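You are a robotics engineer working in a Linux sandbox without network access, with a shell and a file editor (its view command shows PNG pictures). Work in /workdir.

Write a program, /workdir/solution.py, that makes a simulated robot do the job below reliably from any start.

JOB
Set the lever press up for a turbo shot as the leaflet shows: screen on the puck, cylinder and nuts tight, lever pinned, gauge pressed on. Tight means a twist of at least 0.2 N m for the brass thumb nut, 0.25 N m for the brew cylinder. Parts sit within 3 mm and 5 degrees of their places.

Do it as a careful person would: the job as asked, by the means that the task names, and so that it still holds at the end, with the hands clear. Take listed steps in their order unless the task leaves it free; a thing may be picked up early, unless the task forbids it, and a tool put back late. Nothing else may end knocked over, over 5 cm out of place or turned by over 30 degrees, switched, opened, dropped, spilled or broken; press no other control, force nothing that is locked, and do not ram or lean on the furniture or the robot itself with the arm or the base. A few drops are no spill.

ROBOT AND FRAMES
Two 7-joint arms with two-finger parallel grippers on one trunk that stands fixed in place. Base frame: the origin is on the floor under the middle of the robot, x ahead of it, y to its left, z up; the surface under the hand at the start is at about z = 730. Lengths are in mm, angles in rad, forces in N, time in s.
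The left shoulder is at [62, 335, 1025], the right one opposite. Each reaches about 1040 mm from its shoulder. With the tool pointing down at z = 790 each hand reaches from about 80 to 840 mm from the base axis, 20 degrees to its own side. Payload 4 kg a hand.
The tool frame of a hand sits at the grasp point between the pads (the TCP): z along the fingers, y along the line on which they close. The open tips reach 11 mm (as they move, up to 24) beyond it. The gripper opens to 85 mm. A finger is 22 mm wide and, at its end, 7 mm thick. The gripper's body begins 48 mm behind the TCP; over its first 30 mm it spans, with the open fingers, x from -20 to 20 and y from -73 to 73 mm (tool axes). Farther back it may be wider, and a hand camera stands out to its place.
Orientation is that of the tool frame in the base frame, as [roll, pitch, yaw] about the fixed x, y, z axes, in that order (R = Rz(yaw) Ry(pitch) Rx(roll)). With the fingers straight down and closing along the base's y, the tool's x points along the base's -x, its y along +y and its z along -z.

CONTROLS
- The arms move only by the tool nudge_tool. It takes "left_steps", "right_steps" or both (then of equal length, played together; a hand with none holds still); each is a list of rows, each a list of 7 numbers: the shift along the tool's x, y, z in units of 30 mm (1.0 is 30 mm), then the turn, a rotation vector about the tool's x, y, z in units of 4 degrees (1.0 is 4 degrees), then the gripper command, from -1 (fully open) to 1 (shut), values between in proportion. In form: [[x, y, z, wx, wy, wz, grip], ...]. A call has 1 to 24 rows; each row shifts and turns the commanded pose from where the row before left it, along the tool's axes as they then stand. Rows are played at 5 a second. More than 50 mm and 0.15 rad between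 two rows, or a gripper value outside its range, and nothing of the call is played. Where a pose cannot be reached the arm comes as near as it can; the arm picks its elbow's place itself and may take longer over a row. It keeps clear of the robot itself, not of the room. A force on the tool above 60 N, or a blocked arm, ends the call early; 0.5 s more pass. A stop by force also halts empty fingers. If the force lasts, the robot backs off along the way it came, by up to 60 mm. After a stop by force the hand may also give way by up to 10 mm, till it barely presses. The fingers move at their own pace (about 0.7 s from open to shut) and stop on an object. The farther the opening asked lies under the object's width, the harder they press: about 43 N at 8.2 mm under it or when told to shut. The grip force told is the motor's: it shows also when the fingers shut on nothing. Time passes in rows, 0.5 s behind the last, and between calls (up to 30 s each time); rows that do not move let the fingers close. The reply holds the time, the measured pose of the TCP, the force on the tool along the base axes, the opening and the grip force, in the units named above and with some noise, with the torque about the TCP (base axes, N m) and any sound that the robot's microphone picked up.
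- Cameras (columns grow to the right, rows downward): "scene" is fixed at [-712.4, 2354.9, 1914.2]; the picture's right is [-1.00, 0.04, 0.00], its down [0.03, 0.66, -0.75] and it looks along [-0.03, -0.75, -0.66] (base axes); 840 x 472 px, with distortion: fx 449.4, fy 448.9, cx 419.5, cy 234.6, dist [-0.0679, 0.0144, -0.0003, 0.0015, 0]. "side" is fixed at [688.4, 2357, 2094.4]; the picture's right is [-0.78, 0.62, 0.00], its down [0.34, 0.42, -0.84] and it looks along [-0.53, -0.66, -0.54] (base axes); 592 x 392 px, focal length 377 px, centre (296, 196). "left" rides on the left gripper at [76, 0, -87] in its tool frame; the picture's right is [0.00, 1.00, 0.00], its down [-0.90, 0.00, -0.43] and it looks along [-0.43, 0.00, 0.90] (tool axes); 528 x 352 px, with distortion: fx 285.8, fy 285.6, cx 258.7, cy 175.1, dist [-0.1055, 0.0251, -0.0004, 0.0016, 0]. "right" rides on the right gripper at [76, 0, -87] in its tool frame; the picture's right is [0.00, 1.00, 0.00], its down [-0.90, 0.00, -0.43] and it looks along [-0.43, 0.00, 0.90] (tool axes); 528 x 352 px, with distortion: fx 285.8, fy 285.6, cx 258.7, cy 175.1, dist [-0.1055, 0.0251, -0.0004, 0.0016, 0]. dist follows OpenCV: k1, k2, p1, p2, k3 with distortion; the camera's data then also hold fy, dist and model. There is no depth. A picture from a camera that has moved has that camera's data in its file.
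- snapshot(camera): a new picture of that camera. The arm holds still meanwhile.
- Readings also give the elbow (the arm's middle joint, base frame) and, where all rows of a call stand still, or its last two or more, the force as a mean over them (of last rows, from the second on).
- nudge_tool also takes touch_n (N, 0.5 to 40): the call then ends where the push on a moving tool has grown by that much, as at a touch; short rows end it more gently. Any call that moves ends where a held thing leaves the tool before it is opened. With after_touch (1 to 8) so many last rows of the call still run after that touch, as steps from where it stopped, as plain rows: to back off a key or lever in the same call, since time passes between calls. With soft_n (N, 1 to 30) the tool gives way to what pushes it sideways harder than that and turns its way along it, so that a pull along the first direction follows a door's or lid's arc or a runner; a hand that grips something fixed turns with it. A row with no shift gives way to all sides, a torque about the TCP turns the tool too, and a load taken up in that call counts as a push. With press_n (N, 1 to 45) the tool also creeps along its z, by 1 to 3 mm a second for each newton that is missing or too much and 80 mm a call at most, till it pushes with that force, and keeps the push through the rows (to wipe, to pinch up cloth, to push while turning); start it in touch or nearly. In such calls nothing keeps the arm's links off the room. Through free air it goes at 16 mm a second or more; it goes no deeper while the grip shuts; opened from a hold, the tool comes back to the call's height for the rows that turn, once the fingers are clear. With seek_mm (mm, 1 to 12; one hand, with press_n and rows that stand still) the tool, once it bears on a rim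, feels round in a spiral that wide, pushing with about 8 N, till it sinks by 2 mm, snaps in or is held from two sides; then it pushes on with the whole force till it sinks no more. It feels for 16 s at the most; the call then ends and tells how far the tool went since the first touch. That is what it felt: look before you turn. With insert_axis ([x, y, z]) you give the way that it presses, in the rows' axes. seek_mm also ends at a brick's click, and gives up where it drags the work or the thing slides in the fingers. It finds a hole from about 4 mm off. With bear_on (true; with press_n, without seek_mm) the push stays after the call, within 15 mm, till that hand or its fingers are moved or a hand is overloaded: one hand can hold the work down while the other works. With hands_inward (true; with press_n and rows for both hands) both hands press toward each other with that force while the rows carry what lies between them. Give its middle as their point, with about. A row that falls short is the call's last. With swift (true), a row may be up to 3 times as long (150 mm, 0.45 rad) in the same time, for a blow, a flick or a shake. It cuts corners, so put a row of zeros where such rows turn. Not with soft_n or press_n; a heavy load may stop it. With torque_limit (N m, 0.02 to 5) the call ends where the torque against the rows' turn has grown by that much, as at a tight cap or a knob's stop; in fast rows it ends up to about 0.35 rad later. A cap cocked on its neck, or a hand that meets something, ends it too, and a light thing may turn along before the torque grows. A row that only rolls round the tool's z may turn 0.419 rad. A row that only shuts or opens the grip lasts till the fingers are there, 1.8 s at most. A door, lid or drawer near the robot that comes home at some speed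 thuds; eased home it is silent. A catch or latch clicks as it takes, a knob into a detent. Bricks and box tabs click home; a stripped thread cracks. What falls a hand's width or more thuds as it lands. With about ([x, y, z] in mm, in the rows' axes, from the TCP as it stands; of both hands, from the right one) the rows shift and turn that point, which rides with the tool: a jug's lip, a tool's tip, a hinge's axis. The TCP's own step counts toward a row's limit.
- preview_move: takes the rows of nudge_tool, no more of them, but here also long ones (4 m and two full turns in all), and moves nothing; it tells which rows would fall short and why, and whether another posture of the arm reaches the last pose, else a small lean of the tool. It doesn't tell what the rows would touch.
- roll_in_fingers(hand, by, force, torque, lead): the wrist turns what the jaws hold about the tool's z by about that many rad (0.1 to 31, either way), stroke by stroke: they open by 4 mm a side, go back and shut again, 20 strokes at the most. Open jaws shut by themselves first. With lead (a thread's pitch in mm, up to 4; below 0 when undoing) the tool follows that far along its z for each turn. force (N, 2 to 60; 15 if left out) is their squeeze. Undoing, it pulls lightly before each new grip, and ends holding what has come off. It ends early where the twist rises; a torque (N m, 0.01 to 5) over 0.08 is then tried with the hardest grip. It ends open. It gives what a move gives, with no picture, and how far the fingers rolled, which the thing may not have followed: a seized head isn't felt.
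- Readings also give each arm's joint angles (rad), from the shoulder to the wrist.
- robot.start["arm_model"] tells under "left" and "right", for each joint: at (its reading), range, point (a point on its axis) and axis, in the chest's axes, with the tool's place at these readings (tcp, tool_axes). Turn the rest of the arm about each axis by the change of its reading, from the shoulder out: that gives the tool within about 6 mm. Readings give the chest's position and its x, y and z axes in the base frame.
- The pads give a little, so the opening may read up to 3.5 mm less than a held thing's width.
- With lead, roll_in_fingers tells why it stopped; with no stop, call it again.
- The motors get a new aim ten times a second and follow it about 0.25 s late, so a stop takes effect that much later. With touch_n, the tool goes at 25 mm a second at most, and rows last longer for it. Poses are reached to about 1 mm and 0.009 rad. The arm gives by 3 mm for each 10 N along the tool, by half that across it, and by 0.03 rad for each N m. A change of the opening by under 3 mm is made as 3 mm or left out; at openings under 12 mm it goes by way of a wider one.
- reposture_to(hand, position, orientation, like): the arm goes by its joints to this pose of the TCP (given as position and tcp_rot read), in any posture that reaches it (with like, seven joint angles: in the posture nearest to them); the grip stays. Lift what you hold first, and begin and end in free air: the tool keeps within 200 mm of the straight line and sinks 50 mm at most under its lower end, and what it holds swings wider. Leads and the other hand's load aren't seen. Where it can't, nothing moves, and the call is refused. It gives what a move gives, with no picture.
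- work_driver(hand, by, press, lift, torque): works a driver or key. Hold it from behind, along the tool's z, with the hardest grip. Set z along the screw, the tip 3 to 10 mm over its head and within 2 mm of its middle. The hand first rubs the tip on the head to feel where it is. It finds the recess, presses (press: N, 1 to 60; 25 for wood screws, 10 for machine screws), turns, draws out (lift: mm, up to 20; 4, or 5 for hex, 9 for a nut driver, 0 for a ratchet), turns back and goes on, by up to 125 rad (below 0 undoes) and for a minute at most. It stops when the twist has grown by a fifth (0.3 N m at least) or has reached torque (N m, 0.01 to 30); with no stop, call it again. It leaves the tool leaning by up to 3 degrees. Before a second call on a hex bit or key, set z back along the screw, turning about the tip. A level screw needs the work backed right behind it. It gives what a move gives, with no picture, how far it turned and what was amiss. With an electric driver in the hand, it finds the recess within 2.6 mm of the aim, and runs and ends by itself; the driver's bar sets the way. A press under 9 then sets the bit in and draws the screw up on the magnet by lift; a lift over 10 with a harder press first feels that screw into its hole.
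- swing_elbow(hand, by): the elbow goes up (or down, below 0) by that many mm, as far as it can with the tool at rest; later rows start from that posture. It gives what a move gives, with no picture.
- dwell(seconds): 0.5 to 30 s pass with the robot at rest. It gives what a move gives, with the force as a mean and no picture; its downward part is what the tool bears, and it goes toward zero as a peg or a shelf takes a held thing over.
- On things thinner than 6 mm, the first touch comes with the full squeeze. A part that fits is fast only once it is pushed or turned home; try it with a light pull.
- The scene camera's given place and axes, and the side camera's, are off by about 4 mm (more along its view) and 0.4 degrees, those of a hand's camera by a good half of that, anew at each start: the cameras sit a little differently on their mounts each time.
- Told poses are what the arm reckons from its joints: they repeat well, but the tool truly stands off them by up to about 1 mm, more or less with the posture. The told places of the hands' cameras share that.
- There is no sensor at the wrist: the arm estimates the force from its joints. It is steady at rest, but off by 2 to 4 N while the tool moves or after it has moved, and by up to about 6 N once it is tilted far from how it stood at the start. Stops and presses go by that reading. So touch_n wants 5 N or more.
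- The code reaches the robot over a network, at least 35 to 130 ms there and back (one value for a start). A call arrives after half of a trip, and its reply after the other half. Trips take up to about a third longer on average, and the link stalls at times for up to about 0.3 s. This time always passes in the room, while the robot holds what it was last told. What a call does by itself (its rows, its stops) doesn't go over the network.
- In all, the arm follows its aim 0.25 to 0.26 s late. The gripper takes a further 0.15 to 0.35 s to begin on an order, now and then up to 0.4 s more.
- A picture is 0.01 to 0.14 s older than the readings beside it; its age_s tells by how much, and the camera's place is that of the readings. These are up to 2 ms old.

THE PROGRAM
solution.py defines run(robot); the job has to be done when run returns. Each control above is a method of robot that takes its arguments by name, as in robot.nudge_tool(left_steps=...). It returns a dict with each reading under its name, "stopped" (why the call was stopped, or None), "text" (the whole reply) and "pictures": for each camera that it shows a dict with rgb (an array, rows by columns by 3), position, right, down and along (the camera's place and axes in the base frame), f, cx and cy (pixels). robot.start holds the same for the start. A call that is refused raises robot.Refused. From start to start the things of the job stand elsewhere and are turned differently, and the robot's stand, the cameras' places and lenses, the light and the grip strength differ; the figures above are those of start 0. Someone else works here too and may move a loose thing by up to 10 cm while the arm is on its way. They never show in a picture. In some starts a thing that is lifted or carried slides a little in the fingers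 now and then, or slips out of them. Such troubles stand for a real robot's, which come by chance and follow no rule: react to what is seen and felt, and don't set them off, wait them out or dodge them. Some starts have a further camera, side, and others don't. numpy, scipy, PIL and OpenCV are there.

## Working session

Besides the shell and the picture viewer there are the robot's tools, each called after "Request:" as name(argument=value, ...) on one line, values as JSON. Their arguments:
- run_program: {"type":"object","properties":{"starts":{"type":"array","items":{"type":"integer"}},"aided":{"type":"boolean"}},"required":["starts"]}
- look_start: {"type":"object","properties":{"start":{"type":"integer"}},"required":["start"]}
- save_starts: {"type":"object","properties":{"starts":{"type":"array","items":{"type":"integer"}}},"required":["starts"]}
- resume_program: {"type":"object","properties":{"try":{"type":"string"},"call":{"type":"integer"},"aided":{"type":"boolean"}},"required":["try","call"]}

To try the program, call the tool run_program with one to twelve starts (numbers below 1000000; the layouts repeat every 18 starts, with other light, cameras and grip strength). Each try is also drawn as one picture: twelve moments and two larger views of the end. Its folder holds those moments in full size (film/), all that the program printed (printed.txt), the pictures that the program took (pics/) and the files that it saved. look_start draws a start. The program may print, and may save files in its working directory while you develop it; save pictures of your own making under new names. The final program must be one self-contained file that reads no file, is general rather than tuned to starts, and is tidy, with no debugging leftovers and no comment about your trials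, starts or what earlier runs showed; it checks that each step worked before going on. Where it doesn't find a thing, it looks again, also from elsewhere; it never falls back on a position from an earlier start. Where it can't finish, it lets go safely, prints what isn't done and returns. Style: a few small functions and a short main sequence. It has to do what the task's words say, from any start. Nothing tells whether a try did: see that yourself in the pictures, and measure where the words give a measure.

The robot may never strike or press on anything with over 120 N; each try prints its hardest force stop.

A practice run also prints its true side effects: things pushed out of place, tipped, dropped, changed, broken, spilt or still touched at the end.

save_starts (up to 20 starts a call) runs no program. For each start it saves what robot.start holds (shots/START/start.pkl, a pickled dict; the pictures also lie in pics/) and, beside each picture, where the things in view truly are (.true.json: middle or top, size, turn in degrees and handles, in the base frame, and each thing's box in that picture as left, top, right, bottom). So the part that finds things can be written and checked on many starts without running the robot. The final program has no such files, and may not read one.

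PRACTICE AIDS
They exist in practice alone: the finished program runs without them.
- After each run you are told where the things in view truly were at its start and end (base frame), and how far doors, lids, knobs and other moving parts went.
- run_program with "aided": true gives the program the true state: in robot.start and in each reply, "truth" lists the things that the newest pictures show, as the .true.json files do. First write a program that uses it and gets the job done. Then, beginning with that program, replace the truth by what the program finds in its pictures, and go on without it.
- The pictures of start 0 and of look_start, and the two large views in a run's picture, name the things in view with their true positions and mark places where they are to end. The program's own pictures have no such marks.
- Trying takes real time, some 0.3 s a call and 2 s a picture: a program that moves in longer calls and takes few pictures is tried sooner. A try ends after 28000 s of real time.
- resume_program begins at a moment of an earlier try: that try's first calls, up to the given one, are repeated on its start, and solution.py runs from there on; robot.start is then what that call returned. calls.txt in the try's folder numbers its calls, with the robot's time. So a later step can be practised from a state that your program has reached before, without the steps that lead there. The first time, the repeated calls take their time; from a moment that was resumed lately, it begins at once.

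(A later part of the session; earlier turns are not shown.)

```bash
cd /workdir; cat src/g_view.py src/h_search.py
```

```text
# ---------------------------------------------------------------- pictures

MOUNT = at(75.6, 0, -86.6) @ ry(-25.48) @ rz(90)
OPPONENT = np.array([[0.58, 0.58, 0.58], [1, -1, 0], [0.55, 0.55, -1.1]], np.float32)
TONES = np.array([[1 / 3, 1 / 3, 1 / 3], [1, -1, 0], [0, 1, -1]], np.float32)
PAINTS = {"wood": ((-0.1, 0, 0), (0.3, 0.025, 0.04)), "black": ((-1, -0.11, -0.24), (0.28, 0.05, 0.09)),
          "red": ((-0.45, 0.56, -0.15), (0.3, 0.12, 0.1)), "walnut": ((-0.8, 0.22, 0.08), (0.25, 0.06, 0.09)),
          "rest": ((-0.45, 0.16, 0.12), (0.3, 0.06, 0.08)), "brass": ((-0.3, 0.08, 0.55), (0.4, 0.08, 0.17)),
          "orange": ((-0.2, 0.19, 0.33), (0.2, 0.05, 0.1)), "coffee": ((-0.7, 0.39, 0.55), (0.2, 0.06, 0.17)),
          "grey": ((0, -0.15, -0.26), (0.3, 0.03, 0.05)), "pale": ((0.3, -0.13, -0.24), (0.22, 0.025, 0.04)),
          "steel": ((0.05, -0.13, -0.24), (0.35, 0.03, 0.05)), "glass": ((0.05, -0.09, -0.17), (0.12, 0.04, 0.06)),
          "paper": ((0.3, -0.11, -0.2), (0.12, 0.03, 0.05))}
WOOD = np.array([5.0, 0.17, 0.36], np.float32)


def sample(image, pixels):
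    """The image's values at these places; zero outside of it."""
    flat = pixels.reshape(-1, pixels.shape[-2], 2).astype(np.float32)
    return cv2.remap(image, flat, None, cv2.INTER_LINEAR).reshape(*pixels.shape[:-1], *image.shape[2:])


class View:
    """A picture of a hand's camera, and how that hand stood."""

    def __init__(self, hand, picture):
        self.hand, self.picture = hand, picture
        self.tool, self.gripper = hand.pose, fingers(float(hand["opening"]))
        self.size = np.array(picture["rgb"].shape[1::-1])

    def image(self):
        return cv2.GaussianBlur(self.picture["rgb"].astype(np.float32), (0, 0), 0.6) @ OPPONENT.T

    def paints(self):
        """For each paint, how well each pixel (0 to 255) suits it; colours are measured against the board's."""
        tones = np.log(cv2.GaussianBlur(self.picture["rgb"].astype(np.float32), (0, 0), 0.7) + 10) @ TONES.T
        some, wood = tones[::3, ::3].reshape(-1, 3), WOOD
        for widths in ((0.6, 0.14, 0.2), (0.4, 0.07, 0.1), (0.3, 0.05, 0.07)):
            alike = some[(np.abs(some - wood) < widths).all(axis=1)]
            wood = np.median(alike, axis=0) if len(alike) > len(some) / 50 else wood
        odds = {paint: np.exp(-0.5 * np.square((tones - wood - mean) / widths) @ np.ones(3, np.float32))
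                for paint, (mean, widths) in zip(PAINTS, np.array(list(PAINTS.values()), np.float32))}
        return {paint: (255 * own / (own + odds["wood"] * (paint != "wood") + 0.03)).astype(np.uint8)
                for paint, own in odds.items()}

    @property
    def camera(self):
        return self.tool @ self.hand.mount

    def project(self, points):
        lens = self.picture
        k1, k2, p1, p2, k3 = map(float, lens["dist"])
        seen = apply(inv(self.camera).astype(points.dtype), points)
        depth = np.maximum(seen[..., 2], 1)
        x, y = (seen[..., 0] / depth).clip(-2, 2), (seen[..., 1] / depth).clip(-2, 2)
        r = x * x + y * y
        gain = 1 + r * (k1 + r * (k2 + r * k3))
        return np.stack([lens["f"] * (x * gain + 2 * p1 * x * y + p2 * (r + 2 * x * x)) + lens["cx"],
                         lens["fy"] * (y * gain + p1 * (r + 2 * y * y) + 2 * p2 * x * y) + lens["cy"]], axis=-1)

    def shows(self, points, things):
        """Which points lie in the picture and are not hidden by the gripper or these things."""
        pixels, eye = self.project(points), self.camera[:3, 3]
        seen = ((pixels > 4) & (pixels < self.size - 5)).all(axis=1)
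        low = seen & (pixels[:, 1] > 170)
        if low.any() and self.gripper:
            seen[low] = ~hidden(self.gripper, apply(inv(self.tool), points[low]), self.hand.mount[:3, 3])
        for thing in things:
            if seen.any():
                seen[seen] = ~thing.hides(points[seen], eye)
        return seen

    def open_pixels(self):
        """An image that is 1 where the gripper is not in the way."""
        mask = np.ones(self.size[::-1], np.float32)
        for solid in self.gripper:
            corners = self.project(apply(self.tool, solid.skin(3)[0])).astype(np.int32)
            cv2.fillConvexPoly(mask, cv2.convexHull(corners), 0)
        return cv2.erode(mask, np.ones((7, 7)))

    def outline(self, parts, things):
        """The parts' visible edge points, and the edges' unit normals in the picture."""
        points, tangents = map(np.vstack, zip(*(part.outline(self.camera[:3, 3]) for part in parts)))
        seen = self.shows(points, things)
        points, tangents = points[seen], tangents[seen]
        along = unit(self.project(points + 0.2 * tangents) - self.project(points))
        return points, along[:, ::-1] * [-1, 1]

    def patches(self, parts, things):
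        """For each paint, some visible points of the parts that have it, and how much it counts."""
        points, paints = map(np.concatenate, zip(*(part.patches(self.camera[:3, 3]) for part in parts)))
        for paint in np.unique(paints):
            own = points[paints == paint]
            step = len(own) // 60 + 1
            own = own[::step][self.shows(own[::step], things)]
            if len(own):
                yield paint, own, np.sqrt(len(own) * step)

    def edges(self):
        """Each pixel's edge normal with its angle doubled, about 1 long on a clear edge."""
        gx, gy = (cv2.Sobel(self.image, -1, *order) / 8 for order in ((1, 0), (0, 1)))
        xx, yy, xy = (gx * gx).sum(axis=2), (gy * gy).sum(axis=2), (gx * gy).sum(axis=2)
        strongest = cv2.dilate(xx + yy, np.ones((3, 3))) + (1.5 + 0.008 * self.image[..., 0]) ** 2
        return np.dstack([xx - yy, 2 * xy]) / strongest[..., None]

    @functools.lru_cache(48)
    def edge_map(self, blur):
        return cv2.GaussianBlur(self.edges, (0, 0), blur) * float(np.hypot(1, blur / 1.2)) if blur else self.edges

    def edges_near(self, pixels, normals, reach):
        """How far along each normal the picture has an edge, and how sure that is."""
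        steps = np.arange(-reach - 1, reach + 1.1, 0.5)
        across = pixels[:, None] + normals[:, None] * steps[:, None]
        along = normals[:, None, ::-1] * [1, -1]
        profile = sum(sample(self.image, (across + k * along).clip(0, self.size - 1)) for k in (-1, 0, 1)) / 3
        slope = np.linalg.norm(profile[:, 2:] - profile[:, :-2], axis=2)
        before, here, after, steps = slope[:, :-2], slope[:, 1:-1], slope[:, 2:], steps[2:-2]
        merit = ((here > before) & (here >= after)) * np.minimum(here, 25) * np.exp(-(steps / reach) ** 2 * 1.4)
        best = np.arange(len(merit)), merit.argmax(axis=1)
        bend = np.minimum(before[best] - 2 * here[best] + after[best], -1e-6)
        offset = steps[best[1]] + (0.25 * (before[best] - after[best]) / bend).clip(-0.5, 0.5)
        return offset, (merit[best] > 0) * ((here[best] - 3) / 10).clip(0, 1)


# ---------------------------------------------------------------- fitting the shapes to pictures

def motions(frame, steps):
    """Rigid motions from rows of shifts (mm) and turns (degrees) along a frame's axes."""
    moves = np.tile(np.eye(4), (len(steps), 1, 1))
    moves[:, :3, :3] = Rotation.from_rotvec(steps[:, 3:], degrees=True).as_matrix()
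    moves[:, :3, 3] = steps[:, :3]
    return frame @ moves @ inv(frame)


def moved(moves, points):
    return points @ moves[:, :3, :3].transpose(0, 2, 1) + moves[:, None, :3, 3]


def fit_edges(parts, views, frame, spread, things=(), step=np.zeros(6), reaches=(3, 2, 2)):
    """Moves the parts as one onto the nearest edges; spread is how free they are along the frame's axes."""
    starts, spread = [inv(motions(frame, step[None])[0]) @ part.pose for part in parts], np.array(spread, float)
    for reach in reaches:
        trials = motions(frame, step + 0.01 * np.eye(6)) @ inv(motions(frame, step[None]))
        slopes, offsets, weights = [np.zeros((0, 6))], [[]], [[]]
        for view in views:
            points, normals = view.outline(parts, [*parts, *things])
            if len(points):
                pixels = view.project(points)
                offset, weight = view.edges_near(pixels, normals, reach)
                slopes.append(((view.project(moved(trials, points)) - pixels) * normals).sum(axis=2).T / 0.01)
                offsets.append(offset)
                weights.append(weight)
        slope, offset, weight = map(np.concatenate, (slopes, offsets, weights))
        change = np.zeros(6)
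        for _ in range(6):
            trusted = slope.T * weight / (1 + ((offset - slope @ change) / (0.25 * reach)) ** 2) / 2
            change = np.linalg.solve(trusted @ slope + np.diag(spread**-2), trusted @ offset - step / spread**2)
        step = step + change
        for part, start in zip(parts, starts):
            part.pose = motions(frame, step[None])[0] @ start
    return step


def doubled(directions):
    """Directions in a plane with their angles doubled, so that opposite ones are the same."""
    x, y = directions[..., 0], directions[..., 1]
    return np.stack([x * x - y * y, 2 * x * y], axis=-1).astype(np.float32)


def blend(edges, paints):
    return np.sqrt(np.maximum(edges, 0.01) * (0.1 + 0.9 * paints))


def likeness(parts, views, things=(), moves=np.eye(4)[None], blur=0):
    """How well the pictures show the parts' edges and paints (0 to 1), after each of these moves."""
    edges, paints, counts, moves = np.zeros(len(moves)), np.zeros(len(moves)), [10, 1], moves.astype(np.float32)
    for view in views:
        points, normals = view.outline(parts, [*parts, *things])
        if len(points):
            step = len(points) // 250 + 1
            found = sample(view.edge_map(blur), view.project(moved(moves, points[::step].astype(np.float32))))
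            edges += step * found.reshape(len(moves), -1) @ doubled(normals[::step]).ravel()
            counts[0] += len(points)
            for paint, points, weight in view.patches(parts, [*parts, *things]):
                found = sample(view.paints[paint], view.project(moved(moves, points.astype(np.float32))))
                paints += weight * found.mean(axis=1) / 255
                counts[1] += weight
    return blend(edges / counts[0], paints / counts[1])


def fit(parts, views, frame, spread, things=(), blurs=(3, 3, 2, 1.5, 1)):
    """Finds the parts near where they are thought to be, by trying many moves and then fitting the edges."""
    random, spread = np.random.default_rng(0), np.array(spread, float)
    starts, best, scatter = [part.pose for part in parts], np.zeros(6), np.diag(spread**2)
    for blur in blurs:
        steps = np.vstack([best, random.multivariate_normal(best, scatter, 250)])
        moves = motions(frame, steps)
        merit = likeness(parts, views, things, moves @ inv(moves[0]), blur)
        order = np.argsort(0.004 * ((steps / spread) ** 2).sum(axis=1) - merit)
        best, near = steps[order[0]], steps[order[:20]] - steps[order[0]]
        scatter = 0.7 * near.T @ near / len(near)
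        for part, start in zip(parts, starts):
            part.pose = moves[order[0]] @ start
    return fit_edges(parts, views, frame, spread, things, best)


# ---------------------------------------------------------------- searching for the parts

CELL, LAYER, BOARD_Z = 3, 5, 740
FALLEN = {"bridge": [rx(75), rx(-75)], "scale": [rx(180)], "lever": [rx(90)], "pin": [rx(90)], "screen": [],
          "portafilter": [ry(90), ry(-90), ry(180)], "piston": [rx(98)], "pillar": [rx(90)], "nut": [rx(90)]}
LEANING = {"bridge": [rx(10), rx(-10)], "scale": [rx(10), rx(-10), ry(18), ry(-18)], "pin": [rx(-15), rx(15)],
           "lever": [rx(25), rx(-25), ry(6), ry(-6)], "portafilter": [rx(8), rx(-8)], "gauge": [rx(22), rx(48)], "nut": [rx(30)]}
SURE = collections.defaultdict(lambda: 0.58, portafilter=0.47, pin=0.42, glass=0.45, leaflet=0.4, board=0.5)


class Scan:
    """What some views show on level planes over a stretch of the table, averaged over the views."""

    def __init__(self, views, low, high):
        self.views, self.low = views, np.array(low, float)
        self.grid = np.stack(np.meshgrid(*(np.arange(a, b, CELL, np.float32) for a, b in zip(low, high)),
                                         indexing="ij"), axis=-1)
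        self.layers, self.masks = {}, [view.open_pixels() for view in views]

    def layer(self, level):
        """The edge directions and the paints (up to 100) on the plane at this level."""
        if level not in self.layers:
            points = np.dstack([self.grid, np.full(self.grid.shape[:2], level * LAYER, np.float32)])
            sums, count = collections.defaultdict(int), 0.3
            for view, mask in zip(self.views, self.masks):
                pixels = view.project(points)
                seen = sample(mask, pixels)
                turn = doubled(unit(np.gradient(pixels, axis=0)))
                edges = sample(view.edge_map(1.6), pixels) * seen[..., None]
                sums["cos"] += 100 * (edges[..., 0] * turn[..., 0] + edges[..., 1] * turn[..., 1])
                sums["sin"] += 100 * (edges[..., 0] * turn[..., 1] - edges[..., 1] * turn[..., 0])
                for paint, image in view.paints.items():
                    sums[paint] += sample(image, pixels) * (seen * np.float32(100 / 255))
                count += seen
            self.layers[level] = {name: (total / count).clip(-127, 127).astype(np.int8) for name, total in sums.items()}
        return self.layers[level]

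    def total(self, points, names, weights):
        """The weighted sum of what shows at these points, with the points shifted to each cell."""
        terms = collections.defaultdict(float)
        for cell, name, weight in zip(np.rint(points / [CELL, CELL, LAYER]).astype(int).tolist(), names, weights):
            terms[(*cell, name)] += weight
        total = np.zeros(self.grid.shape[:2], np.float32)
        for (i, j, level, name), weight in terms.items():
            if abs(i) < total.shape[0] and abs(j) < total.shape[1]:
                here, there = ((slice(max(-k * i, 0), total.shape[0] - max(k * i, 0)),
                                slice(max(-k * j, 0), total.shape[1] - max(k * j, 0))) for k in (1, -1))
                total[here] += self.layer(level)[name][there] * np.float32(weight / 100)
        return total

    def free(self, parts):
        """Which cells have none of these loose parts over them."""
        free = np.ones(self.grid.shape[:2], np.uint8)
        for part in parts:
            if part.kind not in FIXTURES:
                cells = np.rint((apply(part.pose, part.points)[:, :2] - self.low) / CELL).astype(int)
                free[tuple(cells[((cells >= 0) & (cells < free.shape)).all(axis=1)].T)] = 0
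        return cv2.erode(free, np.ones((3, 3)))

    def guesses(self, part, attitude, support, free):
        """The likeliest poses of a part that rests in this attitude at this height, with their merit."""
        centred = attitude @ at(*-part.middle)
        part.pose = resting = raised(centred, support - part.foot(centred))
        eye = np.array([0, 0, 3000.0])
        rims, tangents = part.outline(eye)
        seen = np.flatnonzero(~part.hides(rims, eye) & (np.abs(tangents[:, 2]) < 0.7))
        rims, tangents = (values[seen[::len(seen) // 70 + 1]] for values in (rims, tangents))
        patches, paints = part.patches(eye)
        seen = np.flatnonzero(~part.hides(patches, eye))
        seen = np.concatenate([own[::len(own) // 30 + 1] for paint in np.unique(paints[seen])
                               for own in [seen[paints[seen] == paint]]])
        turns = 1 if AXES.get(part.kind) == 2 and tilt(attitude) % 180 < 1 else int(np.clip(part.size / 4, 12, 72))
        for turn in map(rz, np.arange(turns) * 360 / turns):
            normals = -doubled(unit(apply(turn, tangents)[:, :2])) / len(rims)
            edges = self.total(np.tile(apply(turn, rims), (2, 1)), ["cos"] * len(rims) + ["sin"] * len(rims),
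                               normals.T.ravel())
            merit = blend(edges, self.total(apply(turn, patches[seen]), paints[seen], [1 / len(seen)] * len(seen)))
            merit *= free
            for _ in range(8 if turns == 1 else 2):
                i, j = np.unravel_index(merit.argmax(), merit.shape)
                yield float(merit[i, j]), at(*self.grid[i, j]) @ turn @ resting
                merit[max(i - 5, 0):i + 6, max(j - 5, 0):j + 6] = 0


def on_uneven_ground(part, things):
    """Whether the board's edge, a rest or another thing lies under the part, so that it may lean."""
    flat = apply(part.pose, part.points) * [1, 1, 0]
    for thing in things:
        if thing.kind == "board" and np.ptp(np.sign(thing.solids[0].distance(
                apply(inv(thing.pose), flat + [0, 0, BOARD_Z - 5])) - [[-3], [3]])):
            return True
        if thing.clearance(flat + [0, 0, BOARD_Z + 7], 4) < 2.5:
            return True
    return False


def has_room(part, things):
    """Whether no other thing is in the part's place; the board and the leaflet also face the robot."""
    points = apply(part.pose, part.points[::len(part.points) // 80 + 1])
    if part.kind in ("board", "leaflet"):
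        return part.pose[0, 1] > 0.7 and all(thing.clearance(part.pose[None, :3, 3], 15) == 15 for thing in things)
    return not any((distance(thing.solids, apply(inv(thing.pose), points)) < 1).mean() > 0.15 for thing in things
                   if thing.kind != "board" and gap(part.frame, thing.frame)[0] < (part.size + thing.size) / 2)


def lies_at_rest(part, things):
    """Whether the part neither floats nor sinks into something."""
    points = apply(part.pose, part.points)
    room = min([points[:, 2].min() - TABLE_Z] + [thing.clearance(points, 6) for thing in things])
    return (part.kind in FIXTURES or -6.5 < room < 4.5) and has_room(part, things)


def settle(part, views, things, mm, leaning=False):
    """Fits a loose part to the views, level unless they clearly show it leaning; returns its likeness."""
    views = [view for view in views if view.shows(apply(part.pose, part.points[::7]), []).mean() > 0.1]
    start, best = part.pose, (0, part.pose)
    uneven = part.kind not in FIXTURES and on_uneven_ground(part, things)
    if not leaning:
        up = np.abs(part.pose[2, :3]) > 0.8
        spread = part.play(mm) * np.r_[np.where(up, (2 if uneven else 0.6) / mm, 1), np.where(up, 1, 1e-4)]
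        fit([part], views, part.frame, spread, things)
        merit = likeness([part], views, things)[0]
        part.pose = raised(part.pose, 0 if uneven else start[2, 3] - part.pose[2, 3])
        best = (merit, part.pose) if lies_at_rest(part, things) else best
    if uneven:
        fit([part], views, part.frame, part.play(min(mm, 3.5)), things)
        merit = likeness([part], views, things)[0]
        leans = np.linalg.norm(part.pose[2, :3] - best[1][2, :3]) * part.size > 9 or part.kind == "nut"
        if (leaning or not best[0] or leans and merit > best[0] + 0.025) and lies_at_rest(part, things):
            best = merit, part.pose
    part.pose = best[1]
    return best[0]


def read_needle(gauge, views):
    """Turns the gauge's pose about its axis so that the red needle is where the leaflet has it."""
    angles = np.arange(0, 360, 2)
    rays = np.array([apply(gauge.pose @ rz(angle), np.c_[4:12, np.zeros(8), np.full(8, 22)]) for angle in angles])
    redness = sum(sample(view.image[..., 1].copy(), view.project(rays)).sum(axis=1)
                  for view in views if view.shows(rays[:, -1], []).all())
    gauge.pose = gauge.pose @ rz(angles[np.argmax(redness)] - NEEDLE)


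def best_match(scan, kind, attitudes, things, leaning=False):
    """The likeness and the pose of the best match for a kind of part, where no other thing is."""
    part, tried, best, free = Part(kind), [], (0, None), scan.free(things)
    supports = {"leaflet": [TABLE_Z], "board": [BOARD_Z], "base": [BOARD_Z]}.get(kind, [TABLE_Z, BOARD_Z, BOARD_Z + 9])
    guesses = [guess for attitude in attitudes for z in supports for guess in scan.guesses(part, attitude, z, free)]
    for merit, pose in sorted(guesses, key=lambda guess: -guess[0]):
        if len(tried) == 6 or merit < max(0.2, 0.8 * tried[0][0] if best[0] else 0):
            break
        part.pose = pose
        frame = part.frame
        if any(gap(frame, old)[0] < 8 and gap(frame, old)[1] < 35 for _, old in tried) or not has_room(part, things):
            continue
        if on_uneven_ground(part, things) if leaning else lies_at_rest(part, things) or on_uneven_ground(part, things):
            tried.append((merit, frame))
            best = max(best, (settle(part, scan.views, things, 3.5, leaning), part.pose), key=lambda pair: pair[0])
    return best


def find(scan, parts, things):
    """Gives poses to those of the parts that the scan shows: first the plain cases, then the others."""
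    for thorough in (False, True):
        for part in parts:
            if part.pose is None:
                known = [thing for thing in things if thing.pose is not None]
                matches = [best_match(scan, part.kind, [at()], known)]
                if thorough and matches[0][0] < SURE[part.kind] and part.kind not in FIXTURES:
                    matches += [best_match(scan, part.kind, FALLEN.get(part.kind, [rx(90), rx(180)]), known),
                                best_match(scan, part.kind, LEANING.get(part.kind, [rx(20)]), known, True)]
                merit, pose = max(matches, key=lambda match: match[0])
                if merit > SURE[part.kind] * (0.8 if thorough or part.kind in FIXTURES else 1):
                    part.pose = pose
                    if part.kind == "gauge":
                        read_needle(part, scan.views)
```

```bash
cd /workdir; cat dev/aid.py dev/data.py dev/dry.py dev/lib0.py dev/load.py dev/t_search.py dev/par.sh
```

```text
from load import *
NAMES={'press base':'base','slim scale':'scale','shot glass':'glass','walnut pillar':'pillar','red press bridge':'bridge','press portafilter':'portafilter','tamped basket':'basket','small puck screen':'screen','press piston':'piston','press lever':'lever','hinge pin':'pin','brass thumb nut':'nut','brew cylinder':'cylinder','pressure gauge':'gauge','press parts board':'board'}
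CENTRE={'base':(0,-8.5,81.5),'scale':(0,0,7.5),'glass':(0,0,31),'pillar':(0,0,55),'bridge':(0,0,56.6),'portafilter':(0,-54,22),'basket':(0,0,11.75),'screen':(0,0,1),'piston':(0,0,43),'lever':(98,0,0),'pin':(0,0,0),'nut':(0,0,7),'cylinder':(0,0,28),'gauge':(0,0,11),'board':(0,0,6)}
def truth_pose(x):
    k=NAMES[x['name']]; return k,at(*x['centre'])@rz(x['yaw'])@at(*-np.array(CENTRE[k],float))
CAM=at(76,0,-87); CAM[:3,:3]=np.array([[0,1,0],[-.902,0,-.4317],[-.4317,0,.902]]).T
u,_,vt=np.linalg.svd(CAM[:3,:3]);CAM[:3,:3]=u@vt
def lookat(tgt,az,el,dist,roll=0):
    C=at(*tgt)@rz(az)@ry(90+el)@rz(90+roll)@at(z=-dist)
    return C@inv(CAM)
def say(h,tag=''):
    r=h.reading
    print('%s|%s t=%.0f p=%s F=%s T=%s w=%.1f g=%.0f stop=%s'%(tag,h.side[0],r['t'],h['position'],h['force'].round(1),h['ft_torque'],h['opening'],h['grip_force'],r['stopped']),extra(r))
def extra(r):
    keys=('t:','left_','right_','chest','truth')
    return ' / '.join(l for l in r['text'].split('\n') if l.strip() and not l.startswith(keys))[:400]
import json
def setup(robot,start=35):
    c=Cell(robot);P={}
    T={}
    for f in glob.glob(f'/workdir/shots/{start}/pics/*.true.json'):
        for x in json.load(open(f))['things']: T[(x['name'],tuple(x['centre']))]=x
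    for x in sorted(T.values(),key=lambda x:-x['centre'][1]):
        k,pose=truth_pose(x)
        if k=='board': pose[2,3]=740
        p=Part(k,pose);c.parts.append(p);P[k if k not in P else k+'2']=p
    return c,P
def G(x,y,z,w,yaw,lean=0): return at(x,y,z)@rz(yaw)@ry(lean)@DOWN@at(z=-tip(w))
def pick(c,h,p,g,w,up=40,margin=16,squeeze=None):
    T=p.pose@g
    h.grip(min(85,w+margin)); c.travel(h,T@at(z=-up)); h.slide(T,12); h.grip(0 if squeeze is None else w-squeeze); say(h,'grip '+p.kind)
    h.load,h.hold=p,inv(g); h.slide(raised(T,up+10),15); say(h,'lifted')
def release(c,h,w,up=40,margin=12):
    p=h.load;p.pose=h.pose@h.hold;h.load=None
    h.grip(min(85,w+margin));say(h,'open');h.slide(h.aim@at(z=-up),15)
def snap(h,*names):
    r=h.robot.snapshot(camera=h.side)
    for x in r.get('truth',[]):
        if NAMES.get(x['name']) in names: print('   truth',x['name'],x['centre'],x['yaw'],x['tilt'],x['foot_top_z'])
def extra(r):
    keys=('t:','left_','right_','chest','truth','left joints','right joints')
    return ' / '.join(l for l in r['text'].split('\n') if l.strip() and not l.startswith(keys))[:500]
def resumed(robot,start=35):
    r=Rec(robot)
    if 'arm_model' not in r.start:
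        r.start=dict(r.start); r.start['arm_model']=pickle.load(open(f'/workdir/shots/{start}/start.pkl','rb'))['arm_model']
    return r
def say(h,tag=''):
    r=h.reading;s=r['stopped']
    print('%s|%s t=%.0f p=%s yaw=%.0f F=%s T=%s w=%.1f g=%.0f %s'%(tag,h.side[0],r['t'],h['position'].round(1),heading(h.pose),h['force'].round(1),h['ft_torque'],h['opening'],h['grip_force'],'STOP '+s[8:90] if s else ''),extra(r).replace(s or '@@','')[:300])
def built(robot,upto):
    robot=resumed(robot); c,P=setup(robot); B=P['base'].pose=at(421.1,-92.5,740)@rz(-91)
    for k,T in list(dict(scale=at(0,-11,24),glass=at(0,0,39),pillar=at(-100,0,24),pillar2=at(100,0,24),bridge=at(0,0,134),nut=at(100,0,145),nut2=at(-100,0,145),
         portafilter=at(0,0,125),basket=at(0,0,147),screen=at(0,0,165),cylinder=at(0,0,160),piston=at(0,0,170),lever=at(-54,0,240),pin=at(-54,0,240),gauge=at(0,0,250)).items()):
        P[k].pose=B@T
        if k==upto: break
    for h in c.hands: h.width=0 if h['grip_force']>10 else float(h['opening'])
    return robot,c,P,B,*c.hands
def snap(h,*names,near=None):
    r=h.robot.snapshot(camera=h.side)
    for x in r.get('truth',[]):
        if NAMES.get(x['name']) in names and (NAMES[x['name']] not in('nut','pillar') or np.linalg.norm(np.array(x['centre'][:2])-h['position'][:2])<40): print('   truth',x['name'],x['centre'],x['yaw'],x['tilt'],x['foot_top_z'])
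def put(c,h,T,w,up=25,out=40,deep=4,kind=(),margin=12):
    c.travel(h,raised(T,up)); snap(h); h.slide(raised(T,min(up,8)),10); h.slide(raised(T,-deep),2,touch_n=6); say(h,'down dz=%.1f'%(h.pose[2,3]-T[2,3])); k=h.load.kind; release(c,h,w,out,margin); snap(h,k,*kind)
def strokes(h,T,half,w,n,lead,limit,zmin):
    z=0
    for i in range(n):
        M=T@at(z=min(z,zmin))
        a=h.aim;back=line(a,M@rz(-half),99) ; 
        cur=np.degrees(rotvec(inv(M)@a)[2]); k=int(abs(-half-cur)/23)+1
        back=[M@rz(cur+(-half-cur)*(j+1)/k) for j in range(k)]
        h.follow([a]+back+back[-1:],[w+8]*(k+1)+[0])
        k=int(2*half/15)
        st=h.follow([T@at(z=min(z+lead*2*half/360*(j+1)/k,zmin)+(1.5 if i<2 else 0))@rz(-half+2*half*(j+1)/k) for j in range(k)],torque_limit=limit);say(h,'turn%d'%i)
        z+=lead*(np.degrees(rotvec(inv(M)@h.pose)[2])+half)/360
        if st and z>2: return True
def sync(h):
    r=h.robot.snapshot(camera=h.side);p=h.load;E=h.pose@h.hold
    xs=[x for x in r['truth'] if NAMES.get(x['name'])==p.kind]
    e=apply(E,np.array(CENTRE[p.kind],float));x=min(xs,key=lambda x:np.linalg.norm(x['centre']-e))
    d=x['centre']-e;print('   sync',p.kind,d,x['tilt'],x['yaw'])
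    if np.linalg.norm(d)>25: raise Trouble('dropped')
    if np.linalg.norm(d)>2: h.hold=inv(h.pose)@at(*d)@E
def put(c,h,T,w,up=25,out=40,deep=4,kind=(),margin=12):
    c.travel(h,raised(T,up)); H=h.hold; sync(h); T=T@H@inv(h.hold); h.slide(raised(T,min(up,8)),10); h.slide(raised(T,-deep),2,touch_n=6); say(h,'down dz=%.1f'%(h.pose[2,3]-T[2,3])); k=h.load.kind; release(c,h,w,out,margin); snap(h,k,*kind)
def refresh(h,p):
    r=h.robot.snapshot(camera='scene');e=apply(p.pose,np.array(CENTRE[p.kind],float))
    xs=[x for x in r['truth'] if NAMES.get(x['name'])==p.kind]
    if not xs: return False
    x=min(xs,key=lambda x:np.linalg.norm(x['centre']-e))
    if np.linalg.norm(x['centre']-e)>2.5: print('   MOVED',p.kind,x['centre']-e); p.pose=at(*(x['centre']-e))@p.pose; return True
def pick(c,h,p,g,w,up=40,margin=16,squeeze=None):
  for _ in range(3):
    h.grip(min(85,w+margin))
    for _ in range(3):
        T=p.pose@g; c.travel(h,T@at(z=-up))
        if not refresh(h,p): break
    h.slide(T,12); h.grip(0 if squeeze is None else w-squeeze); say(h,'grip '+p.kind)
    h.load,h.hold=p,inv(g); h.slide(raised(T,up+10),15); say(h,'lifted')
    if h['opening']>5: return
    h.load=None
def rolled(h,T): return np.degrees(rotvec(inv(T)@h.aim)[2])
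def strokes(h,T,half,w,n,lead,limit,zmin):
    z=0
    for i in range(n):
        M=T@at(z=min(z,zmin)); cur=rolled(h,M); k=int(abs(-half-cur)/23.5)+1
        a=h.aim;ps=[a@at(z=-.05*j) for j in (1,2,3)]+[a@rz((-half-cur)*(j+1)/k) for j in range(k)]+[M@rz(-half)@at(z=-.05*j) for j in (2,1,0)]
        h.follow(ps,[w+8]*(k+3)+[0]*3)
        k=int(2*half/23.5)+1;a=h.aim@at(z=1 if i<2 else .05)
        st=h.follow([a]+[a@rz(2*half*(j+1)/k) for j in range(k)],torque_limit=limit);say(h,'turn%d %.1f'%(i,z));print([ (x['centre'],x['yaw']) for x in h.reading.get('truth',[]) if x['name'] in('brass thumb nut','brew cylinder','press base') and x['centre'][2]>800])
        z+=lead*(rolled(h,M)+half)/360
        if st and z>zmin-2: return True
def tr(h,*names): print('   ',[(NAMES[x['name']],x['centre'],x['yaw'],x['tilt'],x['foot_top_z']) for x in h.reading.get('truth',[]) if NAMES.get(x['name']) in names])
def fetch(c,p,places,hands=None,styles=None,up=40):
    t=time.time();pl=choose(c,p,places,hands,styles);h=pl.hand;g=pl.grasp
    print('plan',p.kind,h.side,'%.2f'%pl.cost,'%.1fs'%(time.time()-t),heading(inv(places[0])@pl.placed@g.pose@DOWN))
    p.pose=pl.taken
    pick(c,h,p,g.pose,g.width,up,g.opening-g.width)
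    return h,pl.placed@g.pose
import sys; sys.path.insert(0,'/workdir/dev')
from load import *
import json
SURVEYS={int(d.split('start')[1]):d for d in glob.glob('/workdir/runs/02[89]_*')+glob.glob('/workdir/runs/030_*')}
SURVEYS=dict(sorted(SURVEYS.items()))
def toolpose(r,h):
    T=at(*r[h+'_position']); T[:3,:3]=Rotation.from_euler('xyz',r[h+'_tcp_rot']).as_matrix(); return T
@functools.cache
def shots(run):
    """(index, side, picture, last reading, truth)"""
    out=[]
    for i,(n,k,r) in enumerate(readlog(run)):
        if n=='snapshot':
            if k['camera'] in('left','right'): out.append((i,k['camera'],r['pictures'][k['camera']],last,r.get('truth')))
        elif 'left_position' in r: last=r
    return out
def tile(ims,cols):
    h=max(i.shape[0] for i in ims);w=max(i.shape[1] for i in ims)
    W=np.zeros((h*((len(ims)+cols-1)//cols),w*cols,3),np.uint8)
    for i,im in enumerate(ims): W[i//cols*h:i//cols*h+im.shape[0],i%cols*w:i%cols*w+im.shape[1]]=im
    return W
from aid import NAMES,CENTRE,truth_pose
class FH:
    """stand-in hand for stored pictures"""
    def __init__(s,side): s.side=side; s.mount=MOUNT.copy(); s.load=None
    def __getitem__(s,n): return np.array(s.reading[s.side+'_'+n])
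    @property
    def pose(s): return toolpose(s.reading,s.side)
def getviews(run,hands=None):
    H=hands or {h:FH(h) for h in('left','right')};V=[]
    for i,h,p,r,t in shots(run):
        H[h].reading=r;v=View(H[h],p);v.name=str(i);v.truth=t;v.reading=r
        C=at(*p['position']);C[:3,:3]=np.array([p['right'],p['down'],p['along']]).T;u,_,vt=np.linalg.svd(C[:3,:3]);C[:3,:3]=u@vt;v.told=C
        V.append(v)
    return H,V
def truths(V):
    T={}
    for v in V:
        for x in v.truth:
            if x['name'] in NAMES: T[(x['name'],tuple(x['centre']))]=x
    return list(T.values())
def draw(v,parts,things=(),size=380,box=None,gamma=1):
    pts,n=v.outline(parts,[*parts,*things]) if parts else (np.zeros((0,3)),0)
    if not len(pts) and box is None: return np.zeros((size,size,3),np.uint8)
    uv=v.project(pts)
    lo,hi=(uv.min(0)-8,uv.max(0)+8) if box is None else (np.array(box[:2]),np.array(box[2:]))
    sc=size/(hi-lo).max();c=(lo+hi)/2;wh=(size,size) if box is None else tuple(((hi-lo)*sc).astype(int))
    A=np.array([[sc,0,wh[0]/2-sc*c[0]],[0,sc,wh[1]/2-sc*c[1]]])
    im=cv2.warpAffine((255*(v.picture['rgb'][:,:,::-1]/255.)**gamma).astype(np.uint8),A,wh,flags=cv2.INTER_CUBIC)
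    for p in uv: cv2.circle(im,tuple(int(a*16) for a in A@[*p,1]),12,(0,255,0),-1,cv2.LINE_AA,4)
    cv2.putText(im,v.name,(3,14),0,.5,(0,255,255),1)
    return im

def calibrate(H,V):
    import copy
    for h in H:
        vs=[copy.copy(v) for v in V if v.hand.side==h]
        if not vs: continue
        H[h].mount=MOUNT
        for v in vs: v.tool=np.eye(4);v.gripper=[]
        p=Part('pads',np.eye(4));fit([p],vs,MOUNT,[1.2,1.2,2.6,.13,.13,.13]);H[h].mount=inv(p.pose)@MOUNT
def alltruth(s,V=()):
    T={}
    for f in glob.glob(f'/workdir/shots/{s}/pics/*.true.json'):
        for x in json.load(open(f))['things']: T[(x['name'],tuple(x['centre']))]=x
    for v in V:
        for x in v.truth or []:
            if not any(k[0]==x['name'] and np.abs(np.array(k[1])-x['centre']).max()<4 for k in T): T[(x['name'],tuple(x['centre']))]=x
    return list(T.values())
def ortho(v,T,xs,ys,z,sc):
    X,Y=np.meshgrid(np.arange(*xs,1/sc),np.arange(ys[1],ys[0],-1/sc));P=apply(T,np.dstack([X,Y,0*X+z]));uv=v.project(P)
    ok=v.shows(P.reshape(-1,3),[]).reshape(X.shape);return sample(v.picture['rgb'][:,:,::-1].copy(),uv),ok,np.linalg.norm(P-v.camera[:3,3],axis=2)
"""python3 dev/dry.py RUNDIR_or_start : plays solution.py on a perfect, empty robot to find planning errors"""
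import sys,runpy,os; sys.path.insert(0,'/workdir/dev')
from load import *
import aid
class Dry:
    Refused=Exception
    def __init__(s,start): s.start=start; s.r=dict(start); s.r['truth']=[]; s.r['stopped']=None; s.r['text']=''
    def nudge_tool(s,**k):
        r=s.r=dict(s.r)
        for h in('left','right'):
            if h+'_steps' not in k: continue
            T=at(*r[h+'_position']);T[:3,:3]=Rotation.from_euler('xyz',r[h+'_tcp_rot']).as_matrix()
            for w in k[h+'_steps']:
                S=spun(np.radians(np.array(w[3:6])*4));S[:3,3]=np.array(w[:3])*30;T=T@S
            r[h+'_position']=T[:3,3].tolist();r[h+'_tcp_rot']=Rotation.from_matrix(T[:3,:3]).as_euler('xyz').tolist()
            r[h+'_opening']=max((1-w[6])*42.5,16);r['t']+=.5+.2*len(k[h+'_steps'])
        return r
    def snapshot(s,**k): return s.r
    def dwell(s,**k): return s.r
if __name__=='__main__':
    L=readlog(sys.argv[1]);st=[r for n,k,r in L if n!='snapshot'][-1];st=dict(st);st['arm_model']=pickle.load(open('/workdir/shots/71/start.pkl','rb'))['arm_model']
    aid.sync=lambda h:None; aid.refresh=lambda h,p:None
    os.chdir('/tmp');runpy.run_path('/workdir/solution.py')['run'](Dry(st))
import numpy as np, cv2, pickle, os, sys
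from scipy.spatial.transform import Rotation as Rot
def rpy(r): return Rot.from_euler('xyz',r).as_matrix()
DOWN=np.array([[-1.,0,0],[0,1,0],[0,0,-1]])
def Rz(d): return Rot.from_euler('z',d,degrees=True).as_matrix()
def Ry(d): return Rot.from_euler('y',d,degrees=True).as_matrix()
def Rx(d): return Rot.from_euler('x',d,degrees=True).as_matrix()
class B:
    def __init__(s,robot):
        s.r=robot; s.last=robot.start; s.g={'left':-1,'right':-1}; s.n=0
    def pose(s,h): return np.array(s.last[h+'_position'],float), rpy(s.last[h+'_tcp_rot'])
    def rows(s,h,p,R,step=40,ang=0.14):
        p0,R0=s.pose(h)
        rv=Rot.from_matrix(R0.T@R).as_rotvec()
        n=max(1,int(np.ceil(max(np.linalg.norm(p-p0)/step,np.linalg.norm(rv)/ang))))
        out=[];Rc=R0
        for i in range(n):
            out.append([*(Rc.T@(p-p0)/n/30),*(rv/n/np.radians(4)),s.g[h]])
            Rc=Rc@Rot.from_rotvec(rv/n).as_matrix()
        return [[float(v) for v in r] for r in out]
    def go(s,h,p,R,step=40,**k):
        rows=s.rows(h,np.array(p,float),R,step)
        for i in range(0,len(rows),24):
            s.last=s.r.nudge_tool(**{h+'_steps':rows[i:i+24]},**k)
            if s.last['stopped']: print('stopped',s.last['stopped']);break
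        return s.last
    def snap(s,h,name):
        s.shot=s.r.snapshot(camera=h)
        pic=s.shot['pictures'][h]
        return pic
    def lookR(s,target,dirv,dist,up):
        # camera looks along dirv at target, with image-down along -up
        a=np.array(dirv,float);a/=np.linalg.norm(a)
        d=-np.array(up,float);d-=a*(d@a);d/=np.linalg.norm(d)
        r=np.cross(d,a)
        C=np.array([[0,1,0],[-.902,0,-.4317],[-.4317,0,.902]]).T
        R=np.array([r,d,a]).T@C.T
        u,_,vt=np.linalg.svd(R);R=u@vt
        return np.array(target)-a*dist-R@np.array([76,0,-87.]),R
class Rec:
    """records every call of the robot to log.pkl"""
    def __init__(s,robot):
        s._r=robot; s.start=robot.start; s.Refused=robot.Refused; s.f=open('log.pkl','wb'); pickle.dump(('start',{},robot.start),s.f)
    def __getattr__(s,n):
        def f(**k):
            r=getattr(s._r,n)(**k); pickle.dump((n,k,r),s.f); s.f.flush(); return r
        return f
def readlog(d):
    f=open(d+'/log.pkl','rb');L=[]
    while True:
        try: L.append(pickle.load(f))
        except EOFError: return L
np.set_printoptions(precision=2,suppress=True,linewidth=200)
import sys,glob,os,pickle,time
sys.path.insert(0,'/workdir/dev')
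for _f in sorted(glob.glob('/workdir/src/*.py')): exec(compile(open(_f).read(),_f,'exec'))
from lib0 import Rec, readlog
import sys; sys.path.insert(0,'/workdir/dev')
from close import *
cv2.setNumThreads(1)
def report(P,A):
    line=''
    for p in P:
        k=p.kind;line+=' %s %s'%(k[:4],'/'.join('%d'%(100*m) for m in getattr(p,'merit',[])))
        if p.pose is None: line+=' NONE';continue
        T=[x for x in A if NAMES.get(x['name'])==k]
        if T:
            c=apply(p.pose,np.array(CENTRE[k],float))
            x=min(T,key=lambda x:np.linalg.norm(x['centre']-c));A.remove(x);e=c-x['centre']-[1,0,-1];dy=(heading(p.pose)-x['yaw']+180)%360-180 if k not in AXES else 0
            tl=tilt(p.pose);tt=x['tilt']
            if k in('lever','nut','pillar'): tl,tt=min(tl,180-tl),min(tt,180-tt)
            if np.abs(e).max()>3 or abs(dy)>3 or (abs(tl-tt)>4 and k!='pin'): line+=' !!%s yaw%.0f tilt %.0f/%.0f'%(e.round(),dy,tl,tt)
        elif k in('board','leaflet'): line+=' (%d %d %d)'%(*p.pose[:2,3],heading(p.pose))
    return line
if __name__=='__main__':
  for s in map(int,sys.argv[1:]):
    H,V=getviews(SURVEYS[s]);calibrate(H,V);A=[x for x in alltruth(s,V) if x['name'] in NAMES];shots.cache_clear()
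    sc=Scan(V,(170,-640),(880,640));t=time.time()
    P=[Part(k) for k in 'board base bridge cylinder basket scale portafilter lever pillar pillar screen piston gauge nut nut pin glass leaflet'.split()]
    find(sc,P,P)
    print(s,'%.0fs'%(time.time()-t),report(P,A),flush=True);pickle.dump([(p.kind,p.pose) for p in P],open(f'/tmp/found{s}.pkl','wb'))
#!/bin/bash
# par.sh script args... : splits the args over two processes
export OPENBLAS_NUM_THREADS=1; ulimit -v 1900000; s=$1; shift; a=("$@"); n=$(( (${#a[@]}+1)/2 ))
timeout 570 python3 $s "${a[@]:0:$n}" > /tmp/o1 2>&1 &
timeout 570 python3 $s "${a[@]:$n}" > /tmp/o2 2>&1; wait; cat /tmp/o1 /tmp/o2
```

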